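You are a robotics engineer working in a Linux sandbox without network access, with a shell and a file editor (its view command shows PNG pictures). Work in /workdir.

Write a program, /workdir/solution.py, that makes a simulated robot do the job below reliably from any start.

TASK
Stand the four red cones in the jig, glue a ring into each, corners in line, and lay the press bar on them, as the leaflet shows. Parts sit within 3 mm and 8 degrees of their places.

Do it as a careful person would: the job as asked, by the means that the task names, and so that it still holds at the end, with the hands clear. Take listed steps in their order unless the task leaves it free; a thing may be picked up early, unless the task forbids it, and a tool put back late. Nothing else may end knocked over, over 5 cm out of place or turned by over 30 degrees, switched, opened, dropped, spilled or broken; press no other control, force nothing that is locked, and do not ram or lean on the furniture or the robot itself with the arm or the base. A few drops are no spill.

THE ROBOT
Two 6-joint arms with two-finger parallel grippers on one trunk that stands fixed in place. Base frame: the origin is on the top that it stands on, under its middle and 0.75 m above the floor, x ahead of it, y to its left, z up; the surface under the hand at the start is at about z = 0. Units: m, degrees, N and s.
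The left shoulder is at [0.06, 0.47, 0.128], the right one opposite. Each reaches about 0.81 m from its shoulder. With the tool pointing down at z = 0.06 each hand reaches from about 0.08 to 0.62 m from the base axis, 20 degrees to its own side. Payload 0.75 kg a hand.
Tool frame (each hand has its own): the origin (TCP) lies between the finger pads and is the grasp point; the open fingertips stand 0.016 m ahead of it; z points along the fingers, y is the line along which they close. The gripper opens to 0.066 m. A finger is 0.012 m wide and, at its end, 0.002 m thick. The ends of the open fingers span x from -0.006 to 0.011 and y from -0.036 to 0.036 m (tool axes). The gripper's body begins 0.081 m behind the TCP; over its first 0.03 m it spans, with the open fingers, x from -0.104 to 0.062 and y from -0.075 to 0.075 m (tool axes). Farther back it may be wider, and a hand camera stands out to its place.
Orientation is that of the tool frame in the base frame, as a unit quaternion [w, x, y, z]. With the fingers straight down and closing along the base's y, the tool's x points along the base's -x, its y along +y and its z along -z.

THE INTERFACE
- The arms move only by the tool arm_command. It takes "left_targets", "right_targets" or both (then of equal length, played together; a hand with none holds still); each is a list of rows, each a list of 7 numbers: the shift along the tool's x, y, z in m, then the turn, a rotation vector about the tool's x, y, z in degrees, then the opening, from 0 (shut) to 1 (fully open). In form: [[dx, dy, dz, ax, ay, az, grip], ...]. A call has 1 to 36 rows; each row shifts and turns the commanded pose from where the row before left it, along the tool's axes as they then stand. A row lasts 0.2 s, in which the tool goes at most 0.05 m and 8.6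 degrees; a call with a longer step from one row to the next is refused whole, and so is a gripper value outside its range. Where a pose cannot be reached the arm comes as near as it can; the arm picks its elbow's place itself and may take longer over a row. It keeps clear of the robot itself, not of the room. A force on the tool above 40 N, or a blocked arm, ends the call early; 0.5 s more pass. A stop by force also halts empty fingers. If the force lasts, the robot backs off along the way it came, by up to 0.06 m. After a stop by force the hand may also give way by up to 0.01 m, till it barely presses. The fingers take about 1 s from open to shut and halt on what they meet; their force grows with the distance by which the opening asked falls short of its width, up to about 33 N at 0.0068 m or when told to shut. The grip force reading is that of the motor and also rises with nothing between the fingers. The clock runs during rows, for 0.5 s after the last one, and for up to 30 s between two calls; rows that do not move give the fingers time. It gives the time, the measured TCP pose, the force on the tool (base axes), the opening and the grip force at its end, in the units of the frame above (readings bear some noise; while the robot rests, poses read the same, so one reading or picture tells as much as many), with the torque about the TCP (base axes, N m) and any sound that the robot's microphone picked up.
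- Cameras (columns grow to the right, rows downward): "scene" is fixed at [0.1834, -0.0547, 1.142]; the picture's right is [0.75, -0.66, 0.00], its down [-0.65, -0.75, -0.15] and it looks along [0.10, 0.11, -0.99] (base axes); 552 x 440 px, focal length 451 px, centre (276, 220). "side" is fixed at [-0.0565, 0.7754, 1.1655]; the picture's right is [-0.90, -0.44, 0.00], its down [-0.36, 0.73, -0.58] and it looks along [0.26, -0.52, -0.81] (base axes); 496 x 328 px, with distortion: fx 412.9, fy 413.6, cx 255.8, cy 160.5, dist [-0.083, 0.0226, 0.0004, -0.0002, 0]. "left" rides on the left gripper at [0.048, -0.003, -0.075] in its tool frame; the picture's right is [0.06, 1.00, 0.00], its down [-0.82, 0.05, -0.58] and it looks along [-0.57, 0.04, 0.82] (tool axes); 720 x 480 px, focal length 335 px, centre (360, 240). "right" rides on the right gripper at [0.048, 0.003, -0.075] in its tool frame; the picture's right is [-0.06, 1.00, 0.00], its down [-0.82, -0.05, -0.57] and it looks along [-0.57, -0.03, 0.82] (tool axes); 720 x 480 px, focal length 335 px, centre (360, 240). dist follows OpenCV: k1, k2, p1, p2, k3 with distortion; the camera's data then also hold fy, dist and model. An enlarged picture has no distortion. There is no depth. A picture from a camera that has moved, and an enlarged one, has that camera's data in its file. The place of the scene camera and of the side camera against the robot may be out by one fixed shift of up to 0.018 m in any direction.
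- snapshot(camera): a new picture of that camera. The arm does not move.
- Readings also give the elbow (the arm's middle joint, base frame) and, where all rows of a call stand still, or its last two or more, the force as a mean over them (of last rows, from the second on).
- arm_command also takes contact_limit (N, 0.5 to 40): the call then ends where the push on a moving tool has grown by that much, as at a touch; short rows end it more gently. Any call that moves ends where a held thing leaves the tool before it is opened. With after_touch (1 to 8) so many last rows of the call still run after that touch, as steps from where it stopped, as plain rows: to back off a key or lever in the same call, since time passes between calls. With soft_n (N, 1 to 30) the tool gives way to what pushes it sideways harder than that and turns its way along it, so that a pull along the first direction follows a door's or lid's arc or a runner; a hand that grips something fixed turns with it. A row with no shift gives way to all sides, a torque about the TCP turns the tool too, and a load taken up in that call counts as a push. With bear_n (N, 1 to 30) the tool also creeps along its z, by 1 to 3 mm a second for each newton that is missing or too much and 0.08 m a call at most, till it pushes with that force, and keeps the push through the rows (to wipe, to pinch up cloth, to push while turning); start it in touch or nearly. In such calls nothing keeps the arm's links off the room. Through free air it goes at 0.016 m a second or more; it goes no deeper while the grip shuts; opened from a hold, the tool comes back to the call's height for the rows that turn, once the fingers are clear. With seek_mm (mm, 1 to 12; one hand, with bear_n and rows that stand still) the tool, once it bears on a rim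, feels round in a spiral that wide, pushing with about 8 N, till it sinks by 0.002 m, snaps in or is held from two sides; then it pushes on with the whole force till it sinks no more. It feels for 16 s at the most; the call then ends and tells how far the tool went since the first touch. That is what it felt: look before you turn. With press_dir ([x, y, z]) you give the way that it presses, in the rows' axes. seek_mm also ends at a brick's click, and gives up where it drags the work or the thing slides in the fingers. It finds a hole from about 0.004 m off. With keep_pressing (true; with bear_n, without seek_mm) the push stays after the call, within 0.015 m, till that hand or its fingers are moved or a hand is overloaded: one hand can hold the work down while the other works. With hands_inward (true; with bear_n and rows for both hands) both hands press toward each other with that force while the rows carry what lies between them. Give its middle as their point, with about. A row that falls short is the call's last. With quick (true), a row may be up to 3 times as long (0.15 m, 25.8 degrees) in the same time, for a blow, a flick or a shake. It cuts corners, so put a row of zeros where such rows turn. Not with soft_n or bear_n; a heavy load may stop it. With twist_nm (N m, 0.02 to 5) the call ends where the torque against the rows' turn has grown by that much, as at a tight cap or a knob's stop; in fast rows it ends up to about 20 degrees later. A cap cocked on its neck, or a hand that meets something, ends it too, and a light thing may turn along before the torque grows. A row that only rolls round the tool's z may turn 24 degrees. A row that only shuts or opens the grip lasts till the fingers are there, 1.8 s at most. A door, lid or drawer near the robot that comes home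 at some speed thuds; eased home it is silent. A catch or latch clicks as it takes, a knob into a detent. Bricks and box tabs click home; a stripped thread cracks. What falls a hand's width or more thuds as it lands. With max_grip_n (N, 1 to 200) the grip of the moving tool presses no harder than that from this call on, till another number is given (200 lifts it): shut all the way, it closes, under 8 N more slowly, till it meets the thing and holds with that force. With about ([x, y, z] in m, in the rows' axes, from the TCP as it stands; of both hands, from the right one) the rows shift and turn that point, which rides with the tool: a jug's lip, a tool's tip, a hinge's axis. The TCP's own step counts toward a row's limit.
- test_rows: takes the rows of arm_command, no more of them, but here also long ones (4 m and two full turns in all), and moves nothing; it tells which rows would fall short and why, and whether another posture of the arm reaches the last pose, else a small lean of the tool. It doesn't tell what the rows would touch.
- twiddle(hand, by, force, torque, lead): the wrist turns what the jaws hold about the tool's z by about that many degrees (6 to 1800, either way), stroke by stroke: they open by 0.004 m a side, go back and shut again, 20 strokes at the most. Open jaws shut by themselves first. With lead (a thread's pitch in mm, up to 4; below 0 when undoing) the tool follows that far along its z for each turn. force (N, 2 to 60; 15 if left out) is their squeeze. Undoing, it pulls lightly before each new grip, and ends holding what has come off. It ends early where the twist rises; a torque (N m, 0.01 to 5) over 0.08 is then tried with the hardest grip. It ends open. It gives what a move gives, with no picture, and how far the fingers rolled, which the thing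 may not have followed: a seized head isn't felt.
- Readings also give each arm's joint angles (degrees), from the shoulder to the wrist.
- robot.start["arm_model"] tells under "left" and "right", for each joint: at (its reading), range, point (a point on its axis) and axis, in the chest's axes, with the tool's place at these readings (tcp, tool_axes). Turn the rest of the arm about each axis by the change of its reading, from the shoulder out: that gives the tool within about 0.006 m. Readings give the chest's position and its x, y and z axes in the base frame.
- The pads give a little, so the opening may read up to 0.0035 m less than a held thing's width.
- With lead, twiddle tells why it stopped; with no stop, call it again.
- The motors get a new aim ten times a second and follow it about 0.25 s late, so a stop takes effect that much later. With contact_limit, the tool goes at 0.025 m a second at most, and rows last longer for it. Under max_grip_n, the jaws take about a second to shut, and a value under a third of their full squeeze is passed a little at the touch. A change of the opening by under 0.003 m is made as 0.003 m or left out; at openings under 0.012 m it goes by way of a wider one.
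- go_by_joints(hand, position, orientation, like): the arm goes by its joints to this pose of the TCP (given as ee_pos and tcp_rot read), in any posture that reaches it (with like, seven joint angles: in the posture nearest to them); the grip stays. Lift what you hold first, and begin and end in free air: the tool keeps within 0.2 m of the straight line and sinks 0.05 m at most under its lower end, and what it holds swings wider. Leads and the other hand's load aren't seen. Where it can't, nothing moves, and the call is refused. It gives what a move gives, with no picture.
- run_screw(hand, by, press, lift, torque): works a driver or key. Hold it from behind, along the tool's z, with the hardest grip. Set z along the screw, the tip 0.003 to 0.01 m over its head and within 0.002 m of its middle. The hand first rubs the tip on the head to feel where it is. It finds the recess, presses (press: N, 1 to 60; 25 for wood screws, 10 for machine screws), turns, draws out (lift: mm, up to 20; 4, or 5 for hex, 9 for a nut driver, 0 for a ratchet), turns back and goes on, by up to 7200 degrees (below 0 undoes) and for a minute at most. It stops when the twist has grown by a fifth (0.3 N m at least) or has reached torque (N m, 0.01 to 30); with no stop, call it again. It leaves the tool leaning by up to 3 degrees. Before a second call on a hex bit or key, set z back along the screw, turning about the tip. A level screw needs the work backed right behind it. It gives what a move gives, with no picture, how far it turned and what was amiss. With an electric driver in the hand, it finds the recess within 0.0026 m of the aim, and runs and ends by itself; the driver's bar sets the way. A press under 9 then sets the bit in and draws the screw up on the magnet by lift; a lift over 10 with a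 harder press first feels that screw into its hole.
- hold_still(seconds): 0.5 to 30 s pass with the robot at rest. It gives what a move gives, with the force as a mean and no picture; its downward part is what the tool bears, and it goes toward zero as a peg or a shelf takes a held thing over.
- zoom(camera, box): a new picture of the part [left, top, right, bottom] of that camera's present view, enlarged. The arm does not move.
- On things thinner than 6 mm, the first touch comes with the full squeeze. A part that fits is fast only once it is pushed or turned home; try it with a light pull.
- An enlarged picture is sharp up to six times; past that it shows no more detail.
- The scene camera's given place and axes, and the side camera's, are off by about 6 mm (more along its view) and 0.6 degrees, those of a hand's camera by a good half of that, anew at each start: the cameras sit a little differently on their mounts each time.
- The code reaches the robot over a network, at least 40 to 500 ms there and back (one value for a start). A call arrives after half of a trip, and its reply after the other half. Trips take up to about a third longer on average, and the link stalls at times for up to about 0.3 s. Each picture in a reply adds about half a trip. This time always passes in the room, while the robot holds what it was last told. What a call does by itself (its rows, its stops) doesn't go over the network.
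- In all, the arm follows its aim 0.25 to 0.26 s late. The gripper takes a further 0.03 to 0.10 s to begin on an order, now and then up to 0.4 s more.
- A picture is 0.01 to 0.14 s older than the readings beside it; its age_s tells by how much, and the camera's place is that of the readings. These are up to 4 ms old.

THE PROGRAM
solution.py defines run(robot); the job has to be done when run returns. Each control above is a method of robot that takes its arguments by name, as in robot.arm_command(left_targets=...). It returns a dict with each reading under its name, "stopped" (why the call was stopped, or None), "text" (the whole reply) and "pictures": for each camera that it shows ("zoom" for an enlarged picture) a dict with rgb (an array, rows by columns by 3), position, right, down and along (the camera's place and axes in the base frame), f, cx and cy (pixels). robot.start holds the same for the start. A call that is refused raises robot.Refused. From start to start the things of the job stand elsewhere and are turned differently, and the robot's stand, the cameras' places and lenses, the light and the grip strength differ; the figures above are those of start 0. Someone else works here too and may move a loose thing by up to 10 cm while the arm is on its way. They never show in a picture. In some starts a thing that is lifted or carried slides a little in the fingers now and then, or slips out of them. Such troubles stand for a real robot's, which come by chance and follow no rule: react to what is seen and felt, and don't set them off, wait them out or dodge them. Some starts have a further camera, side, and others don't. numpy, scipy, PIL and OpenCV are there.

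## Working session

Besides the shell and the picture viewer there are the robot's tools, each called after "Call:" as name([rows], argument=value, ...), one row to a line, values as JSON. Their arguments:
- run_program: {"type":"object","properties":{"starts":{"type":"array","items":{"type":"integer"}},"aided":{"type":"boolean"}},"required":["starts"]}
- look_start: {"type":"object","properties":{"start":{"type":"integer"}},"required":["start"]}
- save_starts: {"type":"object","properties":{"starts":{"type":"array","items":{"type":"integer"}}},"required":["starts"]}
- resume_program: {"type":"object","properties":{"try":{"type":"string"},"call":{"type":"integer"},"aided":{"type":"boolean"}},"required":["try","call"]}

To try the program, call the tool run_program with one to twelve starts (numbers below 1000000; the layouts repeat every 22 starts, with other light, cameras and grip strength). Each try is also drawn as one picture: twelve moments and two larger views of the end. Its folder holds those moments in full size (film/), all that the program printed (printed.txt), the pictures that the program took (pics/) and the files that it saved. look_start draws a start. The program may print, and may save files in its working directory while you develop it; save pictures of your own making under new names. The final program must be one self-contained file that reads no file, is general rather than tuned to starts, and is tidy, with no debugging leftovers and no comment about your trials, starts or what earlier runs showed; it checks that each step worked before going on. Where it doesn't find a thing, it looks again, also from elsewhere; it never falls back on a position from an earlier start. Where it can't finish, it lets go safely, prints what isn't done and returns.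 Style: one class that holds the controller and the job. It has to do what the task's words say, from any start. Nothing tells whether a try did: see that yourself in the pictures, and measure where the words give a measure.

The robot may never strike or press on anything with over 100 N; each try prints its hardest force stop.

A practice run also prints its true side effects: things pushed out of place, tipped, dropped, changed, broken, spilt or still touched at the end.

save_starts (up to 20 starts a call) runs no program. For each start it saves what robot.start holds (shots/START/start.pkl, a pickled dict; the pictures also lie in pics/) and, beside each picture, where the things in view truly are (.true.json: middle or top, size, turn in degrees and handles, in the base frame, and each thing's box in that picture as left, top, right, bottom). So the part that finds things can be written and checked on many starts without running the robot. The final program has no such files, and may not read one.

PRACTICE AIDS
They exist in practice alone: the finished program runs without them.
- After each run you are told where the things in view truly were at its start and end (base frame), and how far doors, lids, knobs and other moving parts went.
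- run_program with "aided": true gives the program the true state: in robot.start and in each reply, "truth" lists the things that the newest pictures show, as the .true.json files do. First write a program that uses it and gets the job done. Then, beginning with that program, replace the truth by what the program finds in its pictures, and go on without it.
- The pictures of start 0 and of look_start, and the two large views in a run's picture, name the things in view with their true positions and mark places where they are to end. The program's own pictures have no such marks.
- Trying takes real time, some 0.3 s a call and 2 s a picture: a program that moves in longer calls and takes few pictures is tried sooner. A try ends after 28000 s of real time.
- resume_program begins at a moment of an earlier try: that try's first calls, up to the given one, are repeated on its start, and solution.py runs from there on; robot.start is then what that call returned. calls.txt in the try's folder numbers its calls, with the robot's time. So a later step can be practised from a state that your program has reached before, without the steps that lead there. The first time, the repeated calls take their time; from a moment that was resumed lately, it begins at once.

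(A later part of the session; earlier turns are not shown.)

```bash
cd /workdir; sed -n 361,700p src/f_core.py
```

```text
    def set_on_bench(self, name, place, looseness):
        """Believes a thing to rest at about a place, as flat as it can lie."""
        into = adjoint(inv(kind_of(name).rest))
        doubt = spread(0.2, 0.2, looseness, looseness, looseness, 0.3)
        self.set_node(name, None, levelled(label_of(name), place), into @ doubt @ into.T,
                      into @ ON_BENCH @ into.T)

    def match_resting(self, camera, label, spot):
        """The best fit, in an enlarged picture, of a thing that rests with its patch at a spot."""
        sort, into = KINDS[label], adjoint(inv(KINDS[label].rest))
        view = self.look_closely(camera, spot, sort.span)
        blockers, fits = self.blockers(view, None), []
        doubt = into @ (ON_BENCH + spread(0.6, 0.6, 0, 0, 0, 10)) @ into.T
        for yaw in sort.headings:
            guess = inv(view.frame) @ pose(spot * [1, 1, 0], turn(yaw * Z)) @ sort.rest
            fits.append(fit_model(view, sort.parts, guess, doubt, blockers, tries=0))
            if len(fits) >= 4 and max(fit.share for fit in fits) > sort.usual:
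                break
        return max(fits, key=lambda fit: fit.merit * (fit.count >= 20))

    def discover(self, view, label):
        """Adds the missing things of a kind that the view shows, unless they may have tumbled."""
        sort, fits = KINDS[label], []
        wanted = 0 if self.upset and sort.tumbled else len(self.missing(label))
        spots = filter(partial(self.is_free, view), self.spots(view, label) if wanted else ())
        for spot in itertools.islice(spots, wanted + 5):
            if sum(fit.share > sort.usual for fit in fits) < wanted:
                fits.append(self.match_resting(view.source, label, spot))
        for fit in sorted(fits, key=lambda fit: -fit.merit):
            if self.missing(label) and fit.share > 0.8 * sort.usual and fit.count >= 20:
                name, place = self.missing(label)[0], self.place(view.camera) @ fit.relative
                if self.is_free(view, carry(place @ inv(sort.rest), sort.height * Z)):
                    self.set_on_bench(name, place, 100)
                    self.absorb(view.camera, name, fit)

    def match_tumbled(self, view, label, spot):
        """The best fits of a thing that lies anyhow with its patch on the line of sight to a spot.

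        It is tried as far down that line as it can lie, and on top of what the line meets.
        """
        sort, blockers, fits = KINDS[label], self.blockers(view, None), []
        line = on_plane(view, pixel_of(view, spot), np.arange(0.01, 0.2, 0.005)[:, None])
        deepest = min((point[2] for point in line if self.is_free(view, point)), default=0.2)
        top = line[self.room_round(np.c_[line, 0 * line[:, 0]]) < 0.005, 2].max(initial=0) + 0.005
        for lying in sort.tumbled:
            low, into = max(deepest, -lowest_point(sort.parts, lying)), adjoint(inv(lying))
            for height in (low, top)[:1 + (top > low + 0.015)]:
                guess = inv(view.frame) @ pose(on_plane(view, pixel_of(view, spot), height)[0]) @ lying
                fits.append(fit_model(view, sort.parts, guess, into @ TUMBLING @ into.T, blockers, tries=0))
        fits = [fit_model(view, sort.parts, fit.relative, TUMBLING / 2, blockers, 0.9) for fit in ranked(fits)[:12]]
        return ranked(fits)

    def supported(self, view, label, fit):
        """A fit's pose, moved along the line of sight, as far as its size leaves open, to where it
        lies on something. None if it would float, or sink into the bench."""
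        sort, place = KINDS[label], view.frame @ fit.relative
        sight = place[:3, 3] - view.frame[:3, 3]
        places = np.array([pose(share * sort.rough * sight) @ place for share in np.linspace(-2.5, 2.5, 41)])
        balls = placed_balls(places, sort.balls)
        if balls[0, :, 2].min() < -0.01 or self.room_round(balls[-1]).min() > 0.012:
            return None
        room = self.room_round(balls, hollows=False).min(1)
        return places[abs(room).argmin()] if room.min() < 0 < room.max() else place

    def discover_tumbled(self, view, overview, label, spot):
        """Adds a missing thing that a hand's view shows toward a spot, as the overview bears out best."""
        sort, name, options = KINDS[label], self.missing(label)[0], []
        for fit in self.match_tumbled(view, label, spot):
            place = self.supported(view, label, fit)
            if place is not None and fit.share > 0.8 * sort.usual:
                check = fit_model(overview, sort.parts, inv(overview.frame) @ place, IN_HAND / 3,
                                  self.blockers(overview, None), tries=0)
                options.append((fit.merit * fit.count + check.merit * check.count, place))
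        if options:
            place = max(options, key=lambda option: option[0])[1]
            if is_at_rest(label, place):
                self.set_on_bench(name, place, 6)
            else:
                self.set_node(name, None, place, IN_HAND)
            if self.observe(view, name):
                self.observe(overview, name)
            else:
                del self.nodes[name]

    def calibrate_camera(self, hand):
        """Finds how the hand's camera sits, from the fingertips that it sees."""
        view = self.snapshot(hand)
        fit = fit_model(view, fingertips(self.arms[hand].width), self.seen_from(view.camera, hand),
                        self.doubt_between(view.camera, hand), good=0.9)
        if fit.share > 0.6:
            self.absorb(view.camera, hand, fit)
        return view

    # ------------------------------------------------------------ keeping clear

    def arm_balls(self, hand, joints=None, opening=0.0):
        frames = chain(hand, self.joints(hand) if joints is None else joints)
        fingers = finger_balls(max(self.arms[hand].width, opening))
        return np.concatenate([placed_balls(frames[1], UPPER_ARM), placed_balls(frames[3], FOREARM),
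                               placed_balls(frames[6], GRIPPER), placed_balls(frames[6], fingers)], -2)

    def stands(self):
        return [(STAND, np.eye(4))] + [(BASE, pose(SHOULDER[hand] * [1, 1, 0])) for hand in SIDE]

    def gaps(self, hand, path, touched=(), load=None):
        """For each posture and obstacle, the least distance from the arm and its load to it.

        Fingers and load may come near the touched things. load is a thing and its pose in the
        hand; without one, the fingers are taken to be open.
        """
        arm, path = self.arms[hand], np.atleast_2d(path)
        balls, as_read = (self.arm_balls(hand, path - k * arm.offsets, 0 if load else arm.opening)
                          for k in (0, 1))
        upper, body = len(UPPER_ARM), len(UPPER_ARM) + len(FOREARM) + len(GRIPPER)
        if load:
            carried = placed_balls(chain(hand, path)[-1] @ load[1], kind_of(load[0]).balls)
            balls = np.concatenate([balls, carried], 1)
        checks = [(parts, place, balls[:, upper:]) for parts, place in self.stands()]
        checks += [(FLOOR, np.eye(4), balls[:, :body if "bench" in touched else None]),
                   (NO_ENTRY, pose(SHOULDER[hand] * [1, 1, 0]), as_read[:, upper + len(FOREARM):])]
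        if "jig" in self.nodes:
            bench = pose(self.place("jig")[:3, 3])
            checks += [(WALLS, bench, balls), (LEAFLET, bench, balls[:, :body])]
        for name in self.things():
            if name != arm.load and not (load and name == load[0]):
                checks.append((kind_of(name).parts, self.place(name),
                               balls[:, :body if name in touched else None]))
        other = self.arm_balls(other_hand(hand))
        apart = norm(balls[:, :body, None, :3] - other[:, :3], axis=-1)
        apart = (apart - balls[:, :body, None, 3] - other[:, 3]).min((1, 2)) - 0.02
        return np.stack([gap_to_model(*check).min(1) for check in checks] + [apart], 1)

    def posture(self, hand, tool):
        """The joint angles that bring the tool to a pose; None if the arm can't take them."""
        joints = solve_arm(hand, tool @ inv(self.nodes[hand].local))
        return None if joints is None or leeway(joints) < 0 else joints

    def strain(self, hand, tools, touched=(), load=None):
        """A cost of passing through these tool poses, once the other arm is out of the way.

        It is high near joint limits and obstacles, and where the arm has been stopped before.
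        """
        path = [self.posture(hand, tool) for tool in tools]
        if any(joints is None for joints in path) or abs(np.diff(path, axis=0)).max(initial=0) > 45:
            return np.inf
        gaps, room = self.gaps(hand, path, touched, load).min(0)[:-1], leeway(np.array(path))
        if gaps.min() < 0 or room < 3:
            return np.inf
        failures = sum(abs(path - joints).max(1).min() < 12 for joints in self.arms[hand].shunned)
        return 150 * ((ramp(-gaps, -0.025, 0) ** 2).sum() + ramp(-room, -20, 0) ** 2 + failures)

    def load_of(self, hand):
        name = self.arms[hand].load
        return name and (name, self.nodes[name].local)

    def tracks(self, first, last, loaded):
        """Rough ways between two points: the straight one and, for a load, round the jig's near side."""
        tracks = [np.array([first, last])]
        if loaded:
            x, y, _ = self.place("jig")[:3, 3]
            ends = tracks[0].clip([-1, y - 0.28, -1], [x - 0.085, y + 0.28, 1])
            corners = ends + 0.04 * np.sign(ends[::-1] - ends) * Y * (abs(ends[:, 1:2] - y) < 0.17)
            tracks += [np.vstack([first, corners[picked], last]) for picked in ([0], [1], [0, 1])]
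        return tracks

    def route(self, hand, start, goal):
        """A path of joint angles from the start to the goal that keeps clear of everything.

        Arches over some rough ways are tried first; the best is then bent at random.
        A load is carried low, not far and over free bench.
        """
        load = self.load_of(hand)
        ends = self.gaps(hand, [start, goal], load=load)
        crowd = KDTree(np.vstack([carry(self.place(name), kind_of(name).balls[:, :3])[:, :2] for name in self.things()
                                  if name != self.arms[hand].load] + [[0, 0]]))

        def drafted(stops):
            path = np.vstack([np.linspace(a, b, 2 + int(abs(b - a).max() / 2))
                              for a, b in zip((start, *stops), (*stops, goal))])
            cost = 4 * efforts(hand, path).sum()
            if load:
                points = chain(hand, path)[-1][:, :3, 3]
                hazard = 4 * points[:, 2] + 4 * ramp(-crowd.query(points[:, :2])[0], -0.045, -0.015)
                cost += 150 * hazard[1:] @ norm(np.diff(points, axis=0), axis=1)
            return Record(stops=stops, path=path, cost=cost)

        def better(best, way):
            if way.cost < best.cost:
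                gone = np.r_[0, np.cumsum(abs(np.diff(way.path, axis=0)).max(1))][:, None]
                wanted = np.minimum(ends[0] + (gone - 3) / 1200, ends[1] + (gone[-1] - gone - 3) / 1200)
                gaps = self.gaps(hand, way.path, load=load)
                lack = (wanted.clip(max=MARGIN) - gaps).clip(min=0) * 1000
                way.touches = (gaps < np.minimum(0.004, ends.min(0) - 0.002)).any()
                way.clear = lack.max() < 3 and not way.touches
                way.cost += (lack ** 2 * (1 + 9 * ramp(-gaps, -0.012, 0))).sum() + 500 * way.touches
            return min(best, way, key=lambda way: way.cost)

        best = better(Record(cost=np.inf), drafted(np.linspace(start, goal, 7)[1:-1]))
        if load or not best.clear:
            tracks = self.tracks(*chain(hand, [start, goal])[-1][:, :3, 3], load)
            for way in sorted(map(drafted, arches(hand, start, goal, tracks)), key=lambda way: way.cost):
                best = better(best, way)
        for trial in range(900):
            if best.clear or trial >= 100 and not best.touches:
                return best.path
            moved = self.random.random((len(best.stops), 1)) < 0.4
            bend = moved * self.random.standard_normal(6) * self.random.choice((2, 5, 12))
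            best = better(best, drafted(np.clip(best.stops + bend, LOWEST, HIGHEST)))
        raise RuntimeError(f"the {hand} arm finds no free way")

    # ------------------------------------------------------------ moving

    def take_readings(self, reply):
        self.clock = reply["time_s"]
        for hand, arm in self.arms.items():
            w, x, y, z = reply[hand + "_tcp_rot"]
            arm.tool = pose(reply[hand + "_ee_pos"], Rotation.from_quat([x, y, z, w]).as_matrix())
            arm.width = reply[hand + "_gripper_width"]
            arm.reading = np.delete(reply[hand + "_joint angles"], 2) * joint_signs(hand)
            finer = solve_arm(hand, arm.tool)
            if finer is not None and abs(finer - arm.reading).max() < 0.6:
                arm.reading = finer

    def restart_command(self, hand):
        """At the start and after a stop, the commanded pose is the measured one."""
        arm = self.arms[hand]
        arm.command, arm.commanded_tool, arm.lean = arm.reading, arm.tool, np.zeros(6)

    def send(self, hand, rows, **options):
        arm = self.arms[hand]
        before = arm.reading
        reply = self.robot.arm_command(**{hand + "_targets": rows}, **options)
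        self.take_readings(reply)
        self.fade_slack(hand, abs(arm.reading - before).sum())
        stopped = reply["stopped"] or ""
        short = "out of reach" in reply["text"] and np.any(np.array(rows)[:, :6])
        if stopped or short:
            self.restart_command(hand)
            arm.adrift = not stopped
        if arm.load and ("left the tool" in stopped or arm.width < GRIPS[label_of(arm.load)].widths[0] / 2):
            name, arm.load, self.last_let_go = arm.load, None, self.clock
            self.forget(name)
            raise RuntimeError(f"the {name} slipped out of the fingers")
        if stopped or short:
            arm.shunned.append(self.joints(hand))
            raise RuntimeError(f"the {hand} arm was stopped: {stopped or 'out of reach'}")
        if arm.load:
            self.add_doubt(arm.load, CREEP)

    def realign(self, hand):
        """After a move that fell short the commanded pose is unknown, till it is given outright."""
        arm = self.arms[hand]
        x, y, z, w = Rotation.from_matrix(arm.commanded_tool[:3, :3]).as_quat().tolist()
        self.take_readings(self.robot.go_by_joints(
            hand=hand, position=arm.commanded_tool[:3, 3].tolist(), orientation=[w, x, y, z],
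            like=np.insert(arm.command * joint_signs(hand), 2, 0).tolist()))
        arm.adrift = False

    def play(self, hand, path, speed, pressing=False):
        """Runs the arm along a path of joint angles.

        Each joint's command leads by the play that friction leaves it, on the side to which it
        last moved, and by its sag, which shows only while the arm isn't pressing on something.
        """
        arm = self.arms[hand]
        aim = self.joints(hand)
        if not pressing:
            arm.sag = arm.command - aim - PLAY * arm.lean
        rows, arm.way_out = [], []
        for joints in paced(hand, path, speed):
            moves = abs(joints - aim) > 0.07
            arm.lean = np.where(moves, np.sign(joints - aim), arm.lean)
            aim = np.where(moves, joints, aim)
            arm.command = aim + arm.sag + PLAY * arm.lean
            goal = chain(hand, arm.command)[-1]
            whole = inv(arm.commanded_tool) @ goal
            pieces = 1 + int(max(norm(whole[:3, 3]) / 0.049, norm(rotvec(whole)) / 8.5))
            for tool in between(arm.commanded_tool, goal, pieces):
                step = inv(arm.commanded_tool) @ tool
                rows.append([*map(float, step[:3, 3]), *map(float, rotvec(step)), arm.grip])
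                arm.commanded_tool = tool
        for first in range(0, len(rows), 36):
            self.send(hand, rows[first:first + 36])

    def line(self, hand, *tools):
        """A path of joint angles through tool poses, in straight lines."""
        path, last = [self.joints(hand)], self.place(hand)
        for tool in tools:
            count = 1 + int(max(norm(tool[:3, 3] - last[:3, 3]) / 0.01, norm(rotvec(inv(last) @ tool)) / 3))
            path += [solve_arm(hand, step @ inv(self.nodes[hand].local))
                     for step in between(last, tool, count)]
            last = tool
        if any(joints is None or leeway(joints) < -3 for joints in path[1:]):
            raise RuntimeError(f"the {hand} arm can't reach there")

    def glide(self, hand, *tools, speed=0.5, pressing=False):
        self.play(hand, self.line(hand, *tools), speed, pressing)

    def swing(self, hand, goal):
        """Goes to a posture by a free way, after gently leaving what the hand was at."""
        arm = self.arms[hand]
        out = self.line(hand, *arm.way_out)
        way = self.route(hand, out[-1], goal)
        pace = GRIPS[label_of(arm.load)].pace if arm.load else 1.25
        speeds = np.repeat([0.7, pace], [len(out), len(way) - 1])
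        self.play(hand, np.vstack([out, way]), speeds, pressing=len(out) > 1)

    def travel(self, hand, tool):
        goal = self.posture(hand, tool)
        if goal is None:
            raise RuntimeError(f"the {hand} arm can't reach there")
        self.swing(hand, goal)

    def miss(self, hand, tool):
        """How far the hand is from a tool pose, in mm."""
        twist = to_twist(inv(tool) @ self.place(hand))
        return norm(twist[3:]) + 0.7 * norm(twist[:3])

    def settle(self, hand, tool, within, speed=0.5, tries=5):
        """Glides to a tool pose and corrects till it is within so many mm."""
        for _ in range(tries):
            self.glide(hand, tool, speed=speed)
            if self.miss(hand, tool) < within:
                break

    def set_grip(self, hand, opening, **options):
        arm = self.arms[hand]
        if arm.grip != opening / FULL_OPENING:
            arm.grip, arm.opening = opening / FULL_OPENING, opening or arm.opening
            self.send(hand, [[0, 0, 0, 0, 0, 0, arm.grip]] * 2, **options)
```

```bash
cd /workdir; sed -n 1,290p src/g_job.py
```

```text
    # ------------------------------------------------------------ finding things

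    def park(self, *hands):
        for hand in hands:
            if abs(self.joints(hand) - PARKED).max() > 5:
                self.swing(hand, PARKED)
            if self.arms[hand].adrift:
                self.realign(hand)

    def check_seat(self, name):
        """Counts a part as seated if it has been seen close enough to a seat; tells whether."""
        label = label_of(name)
        for socket in range(KINDS[label].count if label in SEAT_HEIGHT else 0):
            for seat in seats_of(label, socket):
                miss = inv(seat) @ self.seen_from("jig", name)
                if norm(miss[:3, 3] / [1, 1, 2]) < 0.004 and norm(rotvec(miss)) < 7:
                    self.set_node(name, "jig", seat, spread(0.3, 0.3, 0.5, 0.4, 0.4, 0.4))
                    self.seated[label, socket] = name
                    if label == "ring" and self.last_let_go > self.fresh_until[socket] + 5:
                        self.unglued.append(socket)
                    return True
        return False

    def close_up(self, name):
        return self.zoom("scene", carry(self.place(name), kind_of(name).balls[:, :3]))

    def review(self):
        """The scene camera tells which loose things have gone from their places, and where to."""
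        view = self.snapshot("scene")
        if "jig" in self.nodes:
            self.observe(view, "jig")
        for name in self.loose():
            self.add_doubt(name, 0.01 * self.nodes[name].wander)
            if not self.observe(view, name) and self.observe(self.close_up(name), name) is False:
                self.forget(name)
        for label in KINDS:
            self.discover(view, label)

    def look_down(self, spot):
        """Takes a hand's camera above a spot, from a side that varies; gives its view."""
        column = np.array([[*spot[:2], height, 0] for height in np.arange(0.01, 0.15, 0.01)])
        top, options = column[self.room_round(column) < 0.015][-1, :3], []
        for hand, yaw, pitch in itertools.product(SIDE, range(-120, 121, 30), (-40, -25, -10, 10)):
            tool = pose(top, tool_axes(yaw, pitch)) @ pose((0.013, 0, -0.19))
            cost = self.strain(hand, [tool]) + 60 * self.random.random()
            if cost < np.inf:
                eye = Record(frame=tool @ CAMERA_MOUNT[hand], balls=np.zeros((0, 4)))
                options.append((cost + self.effort(hand, tool) - 100 * self.is_free(eye, spot), hand, tool))
        if options:
            _, hand, tool = min(options, key=lambda option: option[0])
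            self.park(other_hand(hand))
            self.travel(hand, tool)
            return self.snapshot(hand)

    def search(self, label):
        """Looks from above for the missing things of a kind: where their colour shows, and then all over."""
        last, looked = self.last_seen.get(label, LOOKOUTS[0]), []
        aims = sorted(enumerate(self.spots(self.snapshot("scene"), label)[:5]),
                      key=lambda pair: 0.05 * pair[0] + norm(pair[1] - last))
        aims = [spot for _, spot in aims] + [last * [1, 1, 0], *LOOKOUTS]
        while self.missing(label) and aims and len(looked) < 14:
            looked.append(aims.pop(0))
            overview = self.look_closely("scene", looked[-1], KINDS[label].span + 0.03)
            view = self.look_down(looked[-1])
            if view:
                if "jig" in self.nodes:
                    self.observe(view, "jig")
                self.discover(view, label)
                for spot in self.spots(view, label)[:3]:
                    if norm(pixel_of(view, spot) - pixel_of(view, looked[-1])) < 110:
                        if self.missing(label):
                            self.discover_tumbled(view, overview, label, spot)
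                    elif norm(spot - looked, axis=1).min() > 0.06 and norm(spot - looked[-1]) < 0.25:
                        aims.insert(0, spot)
            if self.missing(label):
                self.park(*SIDE)

    def survey(self):
        """Looks with the scene camera, then with the hands', till all is found."""
        self.review()
        if self.missing(*KINDS):
            self.park(*SIDE)
            self.review()
        for label in KINDS:
            if self.missing(label):
                self.search(label)
            if self.missing("jig"):
                raise RuntimeError("the jig isn't to be found")
        for name in self.loose():
            self.homes.setdefault(name, levelled(label_of(name), self.seen_from("jig", name)))
            self.check_seat(name)

    def calibrate_arm(self, hand):
        """Finds how the arm's readings are out, from the bench as its camera sees it."""
        side = SIDE[hand]
        for spot, yaw, pitch in (((-0.03, 0.22, 0.24), -70, -5), ((0, 0.3, 0.2), 10, -25)):
            spot = self.place("jig")[:3, 3] + np.multiply(spot, [1, side, 1])
            self.travel(hand, pose(spot, tool_axes(yaw * side, pitch)))
            view = self.snapshot(hand)
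            for name in self.things():
                self.observe(view, name)
        self.park(hand)

    # ------------------------------------------------------------ taking hold

    def way_in(self, hand, name, grasp):
        """The cost of bringing the open hand round a thing and of lifting it.

        The fingertips may rest on the bench only to get at the rim of an upturned ring.
        """
        tool, upturned = self.place(name) @ grasp, label_of(name) == "ring" and self.place(name)[2, 2] < -0.9
        if tool[2, 2] > -0.2 or lowest_point(fingertips(self.arms[hand].opening), tool) < (-0.005 if upturned else 0.002):
            return np.inf
        return self.strain(hand, [tool @ pose(-STAND_OFF * Z), tool, raised(tool, 0.03)], (name, "bench"))

    def best_grasp(self, names, grip, onward):
        """The easiest way to take one of some things; onward adds the cost of what follows."""
        options, best = [], Record(cost=np.inf)
        for hand, (awkward, style) in itertools.product(SIDE, grip.grasps):
            ways = []
            for name, (cost, yaw) in itertools.product(names, grip.turns):
                grasp = spin(yaw * Z) @ style
                cost += awkward + self.way_in(hand, name, grasp)
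                if cost < np.inf:
                    cost += self.effort(hand, self.place(name) @ grasp)
                    ways.append(Record(cost=cost, hand=hand, name=name, grasp=grasp))
            options += sorted(ways, key=lambda way: way.cost)[:2]
        for way in sorted(options, key=lambda way: way.cost):
            if way.cost < best.cost:
                way.cost += onward(way.hand, way.name, way.grasp)
                best = min(best, way, key=lambda way: way.cost)
        if best.cost == np.inf:
            self.away.add(names[0])
            raise RuntimeError(f"neither hand has a way to take the {names[0]}")
        return best.hand, best.name, best.grasp

    def effort(self, hand, tool):
        """A cost of a tool pose that takes long to reach or is far from the arm's easiest posture."""
        joints = self.posture(hand, tool)
        moves = abs(joints - self.joints(hand)).max() + abs(self.joints(other_hand(hand)) - PARKED).max()
        return 0.1 * abs(joints - PARKED).sum() + 0.3 * moves

    def reach_for(self, hand, name, grasp):
        """Brings the open hand round a thing, looking at it all the way in.

        Tells whether that worked: if the thing turns out to lie otherwise, the hand draws back.
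        """
        aim = first = self.place(name) @ grasp
        limit = self.way_in(hand, name, grasp) + 150
        alike = [spin(yaw * Z) @ grasp for _, yaw in GRIPS[label_of(name)].turns]
        self.travel(hand, aim @ pose(-STAND_OFF * Z))
        for step in range(3):
            seen = self.sees(hand, name) if step else self.sees(hand, name, "jig")
            grasp = min(alike, key=lambda option: norm(rotvec(inv(first) @ self.place(name) @ option)))
            change = to_twist(inv(aim) @ self.place(name) @ grasp)
            if not seen or norm(change[:3]) > 20 or norm(change[3:]) > (12 if step else 25) \
                    or self.way_in(hand, name, grasp) > limit:
                break
            aim = self.place(name) @ grasp
            if step == 0:
                self.glide(hand, aim @ pose(-0.032 * Z), speed=0.7)
            elif norm((self.place(hand) - aim)[:3, 3]) > 0.0022:
                self.settle(hand, aim, 2, tries=2)
            if step > 1 or step == 1 and self.time_left() < 22:
                return True
        if step:
            self.glide(hand, aim @ pose(-STAND_OFF * Z))
        if not seen:
            self.forget(name)
            self.discover(self.snapshot(hand), label_of(name))
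            if name not in self.nodes:
                self.survey()
        return False

    def astray(self, label=None):
        """The loose things that have to be put back, since they lie amiss or out of the hands' way."""
        return [name for name in self.loose(label)
                if name in self.away or not is_at_rest(label_of(name), self.place(name))]

    def pick(self, label, grip, among, onward):
        """Grips one among the things of a kind and lifts it clear; gives the hand."""
        for hand in SIDE:
            self.set_grip(hand, grip.opening)
        for _ in range(5):
            if not among(label):
                raise RuntimeError(f"found no {label} to take")
            hand, name, grasp = self.best_grasp(among(label), grip, onward)
            self.park(other_hand(hand))
            if self.reach_for(hand, name, grasp):
                break
        else:
            raise RuntimeError(f"the {name} doesn't stay in one place")
        arm = self.arms[hand]
        if name not in self.astray():
            self.homes[name] = levelled(label, self.seen_from("jig", name))
        self.set_grip(hand, 0, max_grip_n=grip.force)
        if not grip.widths[0] < arm.width < grip.widths[1]:
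            self.forget(name)
            raise RuntimeError(f"the fingers missed the {name}")
        arm.load, arm.grasp = name, self.seen_from(name, hand)
        self.away.add(name)
        self.hand_over(name, hand, spread(2, 2, 2, 1.5, 1.5, 1.5))
        tools = [raised(self.place(hand), height) for height in np.arange(0.02, 0.13, 0.015)]
        clear = (tool for tool in tools if self.strain(hand, [tool], load=self.load_of(hand)) < np.inf)
        self.glide(hand, raised(next(clear, tools[0]), 0.01), speed=0.7)
        if not self.sees(hand, name):
            raise RuntimeError(f"the {name} doesn't show in the hand")
        return hand

    # ------------------------------------------------------------ setting down

    def best_seat(self, hand, name, grasp, socket):
        """The cost of the easiest seat for a thing held so, and that seat."""
        label, options = label_of(name), []
        grip, touched = GRIPS[label], (name, self.seated.get(("cone", socket)))
        for seat in seats_of(label, socket):
            tools = [raised(self.place("jig") @ seat, height) @ grasp
                     for height in np.linspace(grip.hover, grip.release, 3)]
            cost = self.strain(hand, tools, touched)
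            if cost < np.inf:
                cost += self.way_back(hand, tools[-1], touched)[0] + self.effort(hand, tools[0])
            options.append((cost, seat))
        return min(options, key=lambda option: option[0])

    def fetch(self, label, socket):
        """Takes a thing of a kind; gives the hand and the seat to which it is to go."""
        hand = self.pick(label, GRIPS[label], self.loose, lambda *way: self.best_seat(*way, socket)[0])
        name, held = self.load_of(hand)
        cost, seat = self.best_seat(hand, name, inv(held), socket)
        if cost == np.inf:
            raise RuntimeError(f"the {name} can't be brought to its seat as it is held")
        return hand, seat

    def tool_for(self, hand, seat, height):
        """The tool pose that holds the hand's load at a height above a pose on the jig."""
        return raised(self.place("jig") @ seat, height) @ inv(self.load_of(hand)[1])

    def look_at_load(self, hand):
        """The hand's camera looks, and the scene camera at the nozzle and at the bar's holes."""
        name = self.arms[hand].load
        if not self.sees(hand, name, "jig", *self.things("cone")):
            raise RuntimeError(f"the {name} doesn't show in the hand")
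        for point in carry(self.place(name), CLOSE_UPS.get(name, np.zeros((0, 3)))):
            self.look_closely("scene", point, 0.08, "jig", *self.things("cone"), name)

    def hover(self, hand, seat, height):
        self.travel(hand, self.tool_for(hand, seat, height))
        self.look_at_load(hand)

    def bring(self, hand, seat, height, within):
        """Moves the load to a height above a pose on the jig, till it is seen there."""
        for _ in range(4):
            self.settle(hand, self.tool_for(hand, seat, height), within)
            self.look_at_load(hand)
            if self.miss(hand, self.tool_for(hand, seat, height)) < within + 1.5:
                break

    def way_back(self, hand, tool, touched):
        """The cost of the easiest way for the open hand to draw back, and that way."""
        ways = []
        for swing in (0, 15, -15, 30, -30):
            swung = pose(tool[:3, 3], turn(swing * Z) @ tool[:3, :3])
            way = between(tool, swung @ pose(-WITHDRAWAL * Z), 3)
            ways.append((self.strain(hand, way, touched) + abs(swing), way))
        return min(ways, key=lambda way: way[0])

    def let_go(self, hand, *touched):
        """Opens the hand and plans its way out; fingers that are caught in something rise first."""
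        arm = self.arms[hand]
        opening, arm.load = arm.opening, None
        self.set_grip(hand, opening)
        for _ in range(4):
            if arm.width < opening - 0.003:
                self.set_grip(hand, max(arm.width - 0.003, 0))
                self.glide(hand, raised(self.place(hand), 0.003), speed=0.2)
                self.set_grip(hand, opening)
        arm.way_out = self.way_back(hand, self.place(hand), touched)[1]

    def release(self, hand, socket, seat):
        """Lets the load drop into its seat, draws back and checks that it sits there."""
        name, self.last_let_go = self.arms[hand].load, self.clock
        self.set_node(name, "jig", seat, spread(2, 2, 3, 2, 2, 2))
        try:
            self.let_go(hand, name, self.seated.get(("cone", socket)))
            self.glide(hand, *self.arms[hand].way_out)
            if not (self.sees(hand, name, "jig", *self.seated.values()) and self.check_seat(name)):
                raise RuntimeError(f"the {name} doesn't sit right")
        finally:
            if name not in self.seated.values():
```

```bash
cd /workdir; sed -n 291,540p src/g_job.py
```

```text
                self.forget(name)

    def best_rest(self, hand, name, grasp):
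        """The cost of the easiest way to set a thing down at or near its home, and its pose then.

        The hand returns to where it took the thing, however that has since been seen to sit in it.
        """
        label, arm, best = label_of(name), self.arms[hand], (np.inf, None)
        home = self.place("jig") @ self.homes[name] @ (arm.grasp if arm.load else grasp) @ inv(grasp)
        home, ways = levelled(label, home) @ inv(KINDS[label].rest), landings(label, grasp)
        shifts = [(0, 0), *itertools.product((0.025, 0.05, 0.1, 0.15, 0.25), range(0, 360, 45))]
        options = [(cost - ways[0][0] + 20000 * reach + 10 * min(abs(yaw), 60), reach, bearing, yaw, landing)
                   for (cost, landing), (reach, bearing) in itertools.product(ways, shifts)
                   for yaw in range(-180, 180, 30 if reach > 0.05 else 15)]
        for cost, reach, bearing, yaw, landing in sorted(options, key=lambda option: option[0]):
            if cost < best[0]:
                place = home @ pose(reach * turn(bearing * Z)[:, 0], turn(yaw * Z)) @ landing
                cost += (label == "bottle") * 1000 * (norm(place[:2, 2]) - SIDE[hand] * place[1, 2])
                cost += self.strain(hand, [raised(place, height) @ grasp for height in (0.03, 0)],
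                                    ["bench"], (name, inv(grasp)))
                if cost < best[0]:
                    cost += self.way_back(hand, place @ grasp, (name, "bench"))[0] / 4
                    best = min(best, (cost, inv(self.place("jig")) @ place), key=lambda option: option[0])
        return best

    def carry_home(self, hand):
        """Takes the load to above the place where it is to be set down; gives that place."""
        name = self.arms[hand].load
        for step in range(3):
            cost, place = self.best_rest(hand, name, inv(self.load_of(hand)[1]))
            if cost == np.inf:
                raise RuntimeError(f"there is no room to set the {name} down")
            if not step or self.miss(hand, self.tool_for(hand, place, 0.03)) > 30:
                self.travel(hand, self.tool_for(hand, place, 0.03))
                self.sees(hand, name, "jig")
            else:
                break
        return place

    def set_down(self, hand, place):
        """Lowers the load to a place and lets it go. If it lands askew, it has to be found anew."""
        name = self.arms[hand].load
        self.settle(hand, self.tool_for(hand, place, -0.001), 4, tries=2)
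        self.set_on_bench(name, self.place(name), 4)
        self.let_go(hand, name, "bench")
        if name != "bottle" or norm((place - self.homes[name])[:2, 3]) < 0.04:
            self.away.discard(name)
        if angle_between(place[:3, 2], self.seen_from("jig", name)[:3, 2]) > 14:
            self.forget(name)
            self.upset = True

    # ------------------------------------------------------------ the steps

    def prepare(self):
        for hand in SIDE:
            self.calibrate_camera(hand)
        self.park(*SIDE)
        self.survey()
        for hand in SIDE:
            self.calibrate_arm(hand)
        self.calibrated = True

    def stand_cone(self, socket):
        hand, seat = self.fetch("cone", socket)
        self.hover(hand, seat, GRIPS["cone"].hover)
        self.bring(hand, seat, 0.03, 3)
        self.settle(hand, self.tool_for(hand, seat, GRIPS["cone"].release), 2.5, tries=3)
        self.release(hand, socket, seat)

    def best_bead(self, hand, socket, grasp):
        """The cost of the easiest way to draw the nozzle along a seat, and the bottle's poses.

        The nozzle points at the middle of the stretch, so that it leans clear of the rim.
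        """
        best, cone = (np.inf, None), self.seated["cone", socket]
        for tilt, yaw, roll in itertools.product((25, 35, 45, 55), range(0, 360, 30), range(-50, 51, 25)):
            cost, span = (tilt - 25) ** 2 / 6, 120 if tilt < 50 else 90
            axes = tool_axes(yaw, tilt, roll - heading(grasp[:3, 2]))
            bead = [pose(glue_spot(socket, yaw + k), axes) @ inv(NOZZLE) for k in range(-span, span + 1, 30)]
            tools = [raised(self.place("jig") @ dab, height) @ grasp for height in (0.04, 0) for dab in bead[::2]]
            if cost < best[0] and self.posture(hand, tools[0]) is not None:
                cost += self.effort(hand, tools[0]) + self.strain(hand, tools, [cone], ("bottle", inv(grasp)))
                best = min(best, (cost, bead), key=lambda option: option[0])
        return best

    def lay_bead(self, hand, socket, depth):
        """Draws the nozzle round most of a cone's seat, aimed a depth below it."""
        cost, bead = self.best_bead(hand, socket, inv(self.load_of(hand)[1]))
        if cost == np.inf:
            raise RuntimeError("the nozzle can't be brought to the seat")
        inward = (SOCKET_Y[socket] * Y - carry(bead[0], NOZZLE[:3, 3])) * [1, 1, 0]
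        first = pose(0.002 * inward / norm(inward)) @ bead[0]
        self.hover(hand, bead[len(bead) // 2], 0.03)
        self.bring(hand, first, 0.013, 2)
        self.settle(hand, self.tool_for(hand, first, 0), 2.5, 0.3, tries=2)
        self.glide(hand, *(self.tool_for(hand, dab, -depth) for dab in bead[1:]), speed=0.17, pressing=True)
        self.fresh_until[socket] = self.clock + OPEN_TIME
        self.arms[hand].way_out = [raised(self.place(hand), 0.035)]

    def glue_on(self, socket):
        """The area, in square mm, of the glue that shows on a cone's seat."""
        cone = self.seated["cone", socket]
        view = self.look_closely("scene", self.place(cone)[:3, 3], 0.05, cone)
        corners = np.array([glue_spot(socket, direction) for direction in range(30, 391, 60)])
        middle = np.vstack([np.linspace(a, b, 32, endpoint=False) for a, b in zip(corners, corners[1:])])
        outward = (middle - SOCKET_Y[socket] * Y) * [1, 1, 0] / 0.0275
        seat = middle + np.arange(-4, 4.1)[:, None, None] / 1000 * outward
        return look_up(colour_map(view, "white"), pixel_of(view, carry(self.place("jig"), seat))).sum()

    def put_glue(self, socket):
        hand = self.pick("bottle", GRIPS["bottle"], self.loose,
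                         lambda hand, _, grasp: self.best_bead(hand, socket, grasp)[0])
        for depth in (0.001, 0.003, 0.005):
            self.lay_bead(hand, socket, depth)
            place = self.carry_home(hand)
            if self.glue_on(socket) > 150:
                return self.set_down(hand, place)
        raise RuntimeError("no glue shows on the seat")

    def time_left(self):
        """The seconds for which glue that waits for its ring is still fresh."""
        return min((until - self.clock for socket, until in enumerate(self.fresh_until)
                    if until > self.clock and ("ring", socket) not in self.seated), default=np.inf)

    def check_fresh(self, socket, needed):
        if self.clock + needed > self.fresh_until[socket]:
            raise RuntimeError("the glue would be dry before the ring is in")

    def glue_ring(self, socket):
        """Puts glue on a cone's seat and sets a ring into it while the glue is fresh."""
        if not self.loose("ring"):
            raise RuntimeError("found no ring")
        self.put_glue(socket)
        hand, seat = self.fetch("ring", socket)
        self.check_fresh(socket, 6)
        self.hover(hand, seat, GRIPS["ring"].hover)
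        if self.time_left() > 9:
            self.bring(hand, seat, 0.02, 4)
        bite = 0.016 - lowest_point(fingertips(self.arms[hand].width), inv(self.load_of(hand)[1]))
        self.settle(hand, self.tool_for(hand, seat, bite + 0.003), 2, 0.3, tries=2)
        self.check_fresh(socket, 0)
        self.release(hand, socket, seat)

    def put_back(self, label, attempt):
        """Takes up a thing that has gone astray and sets it down where, and as, it lay before."""
        hand = self.pick(label, stray_grip(label, attempt), self.astray, lambda *way: self.best_rest(*way)[0])
        self.set_down(hand, self.carry_home(hand))
        self.park(hand)

    def hole_misses(self):
        """Where the underside of each of the bar's holes is from the top of its pin."""
        holes = carry(self.seen_from("jig", "bar"), HOLES)
        return holes - np.sign(holes[:, 1:2]) * PIN_Y * Y - PIN_TOP * Z

    def lay_bar(self):
        hand, seat = self.fetch("bar", 0)
        level = PIN_TOP - SEAT_HEIGHT["bar"] - HOLES[0, 2]
        self.hover(hand, seat, GRIPS["bar"].hover)
        self.bring(hand, seat, level + 0.012, 2)
        for _ in range(8):
            for _ in range(10):
                self.glide(hand, self.tool_for(hand, seat, level + 0.005), speed=0.3)
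                if norm(self.hole_misses()[:, :2], axis=1).max() < 0.0012:
                    break
            self.look_at_load(hand)
            if norm(self.hole_misses()[:, :2], axis=1).max() < 0.0018:
                self.glide(hand, self.tool_for(hand, seat, level - 0.008), speed=0.2)
                self.add_doubt("bar", spread(1.5, 0.3, 0.5, 1, 1, 2))
                self.look_at_load(hand)
                if self.hole_misses()[:, 2].max() < -0.003:
                    break
        else:
            raise RuntimeError("the bar doesn't go onto the pins")
        self.glide(hand, self.tool_for(hand, seat, GRIPS["bar"].release), speed=0.2)
        self.release(hand, 0, seat)

    # ------------------------------------------------------------ the job

    def left_to_do(self):
        """The steps of the task that aren't done, in their order, each with what it is called."""
        cones = [(f"stand a cone in socket {socket + 1}", partial(self.stand_cone, socket))
                 for socket in range(4) if ("cone", socket) not in self.seated]
        rings = [(f"glue a ring into cone {socket + 1}", partial(self.glue_ring, socket))
                 for socket in RING_ORDER if ("ring", socket) not in self.seated]
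        return cones + rings + [("lay the press bar on the rings", self.lay_bar)] * (("bar", 0) not in self.seated)

    def chores(self):
        texts = {f"put the {name} back": label_of(name) for name in self.astray() + self.missing("bottle")}
        return [(text, partial(self.put_back, label, self.tries[text])) for text, label in texts.items()]

    def recover(self):
        """Draws the hands back from whatever they were at, sets down what they hold and parks them."""
        self.take_readings(self.robot.hold_still(seconds=1.0))
        for hand, arm in self.arms.items():
            if arm.load:
                self.glide(hand, raised(self.place(hand), 0.05))
                self.set_down(hand, self.carry_home(hand))
            elif arm.grip == 0 or self.gaps(hand, self.joints(hand)).min() < MARGIN:
                self.let_go(hand, *self.things(), "bench")
        self.park(*SIDE)

    def attempt(self, action):
        """Tells whether an action went through."""
        try:
            action()
        except (RuntimeError, self.robot.Refused) as trouble:
            print("Trouble:", trouble)
            return False
        return True

    def next_step(self):
        """Looks at the bench and takes a step: first a chore, unless that has been tried in vain."""
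        if any(arm.load for arm in self.arms.values()):
            self.recover()
        if not self.calibrated:
            self.prepare()
        self.survey()
        chores, steps = self.chores(), self.left_to_do()[:1]
        self.upset = bool(chores)
        if chores or steps:
            text, step = min(chores + steps, key=lambda entry: self.tries[entry[0]] - 2 * (entry in chores))
            self.tries[text] += 1
            step()
            if (text, step) in steps:
                self.tries.clear()

    def work(self):
        self.take_readings(self.robot.hold_still(seconds=0.5))
        for _ in range(MOST_STEPS):
            if (self.left_to_do() or self.chores()) and not self.attempt(self.next_step):
                self.upset = True
                any(self.attempt(self.recover) for _ in range(3))
        any(self.attempt(self.recover) for _ in range(3))
        for text, _ in self.left_to_do() + self.chores():
            print("Not done:", text)
        for socket in self.unglued:
            print(f"Not done: the ring of cone {socket + 1} fell in where there was no fresh glue")


def run(robot):
    Assembly(robot).work()
```

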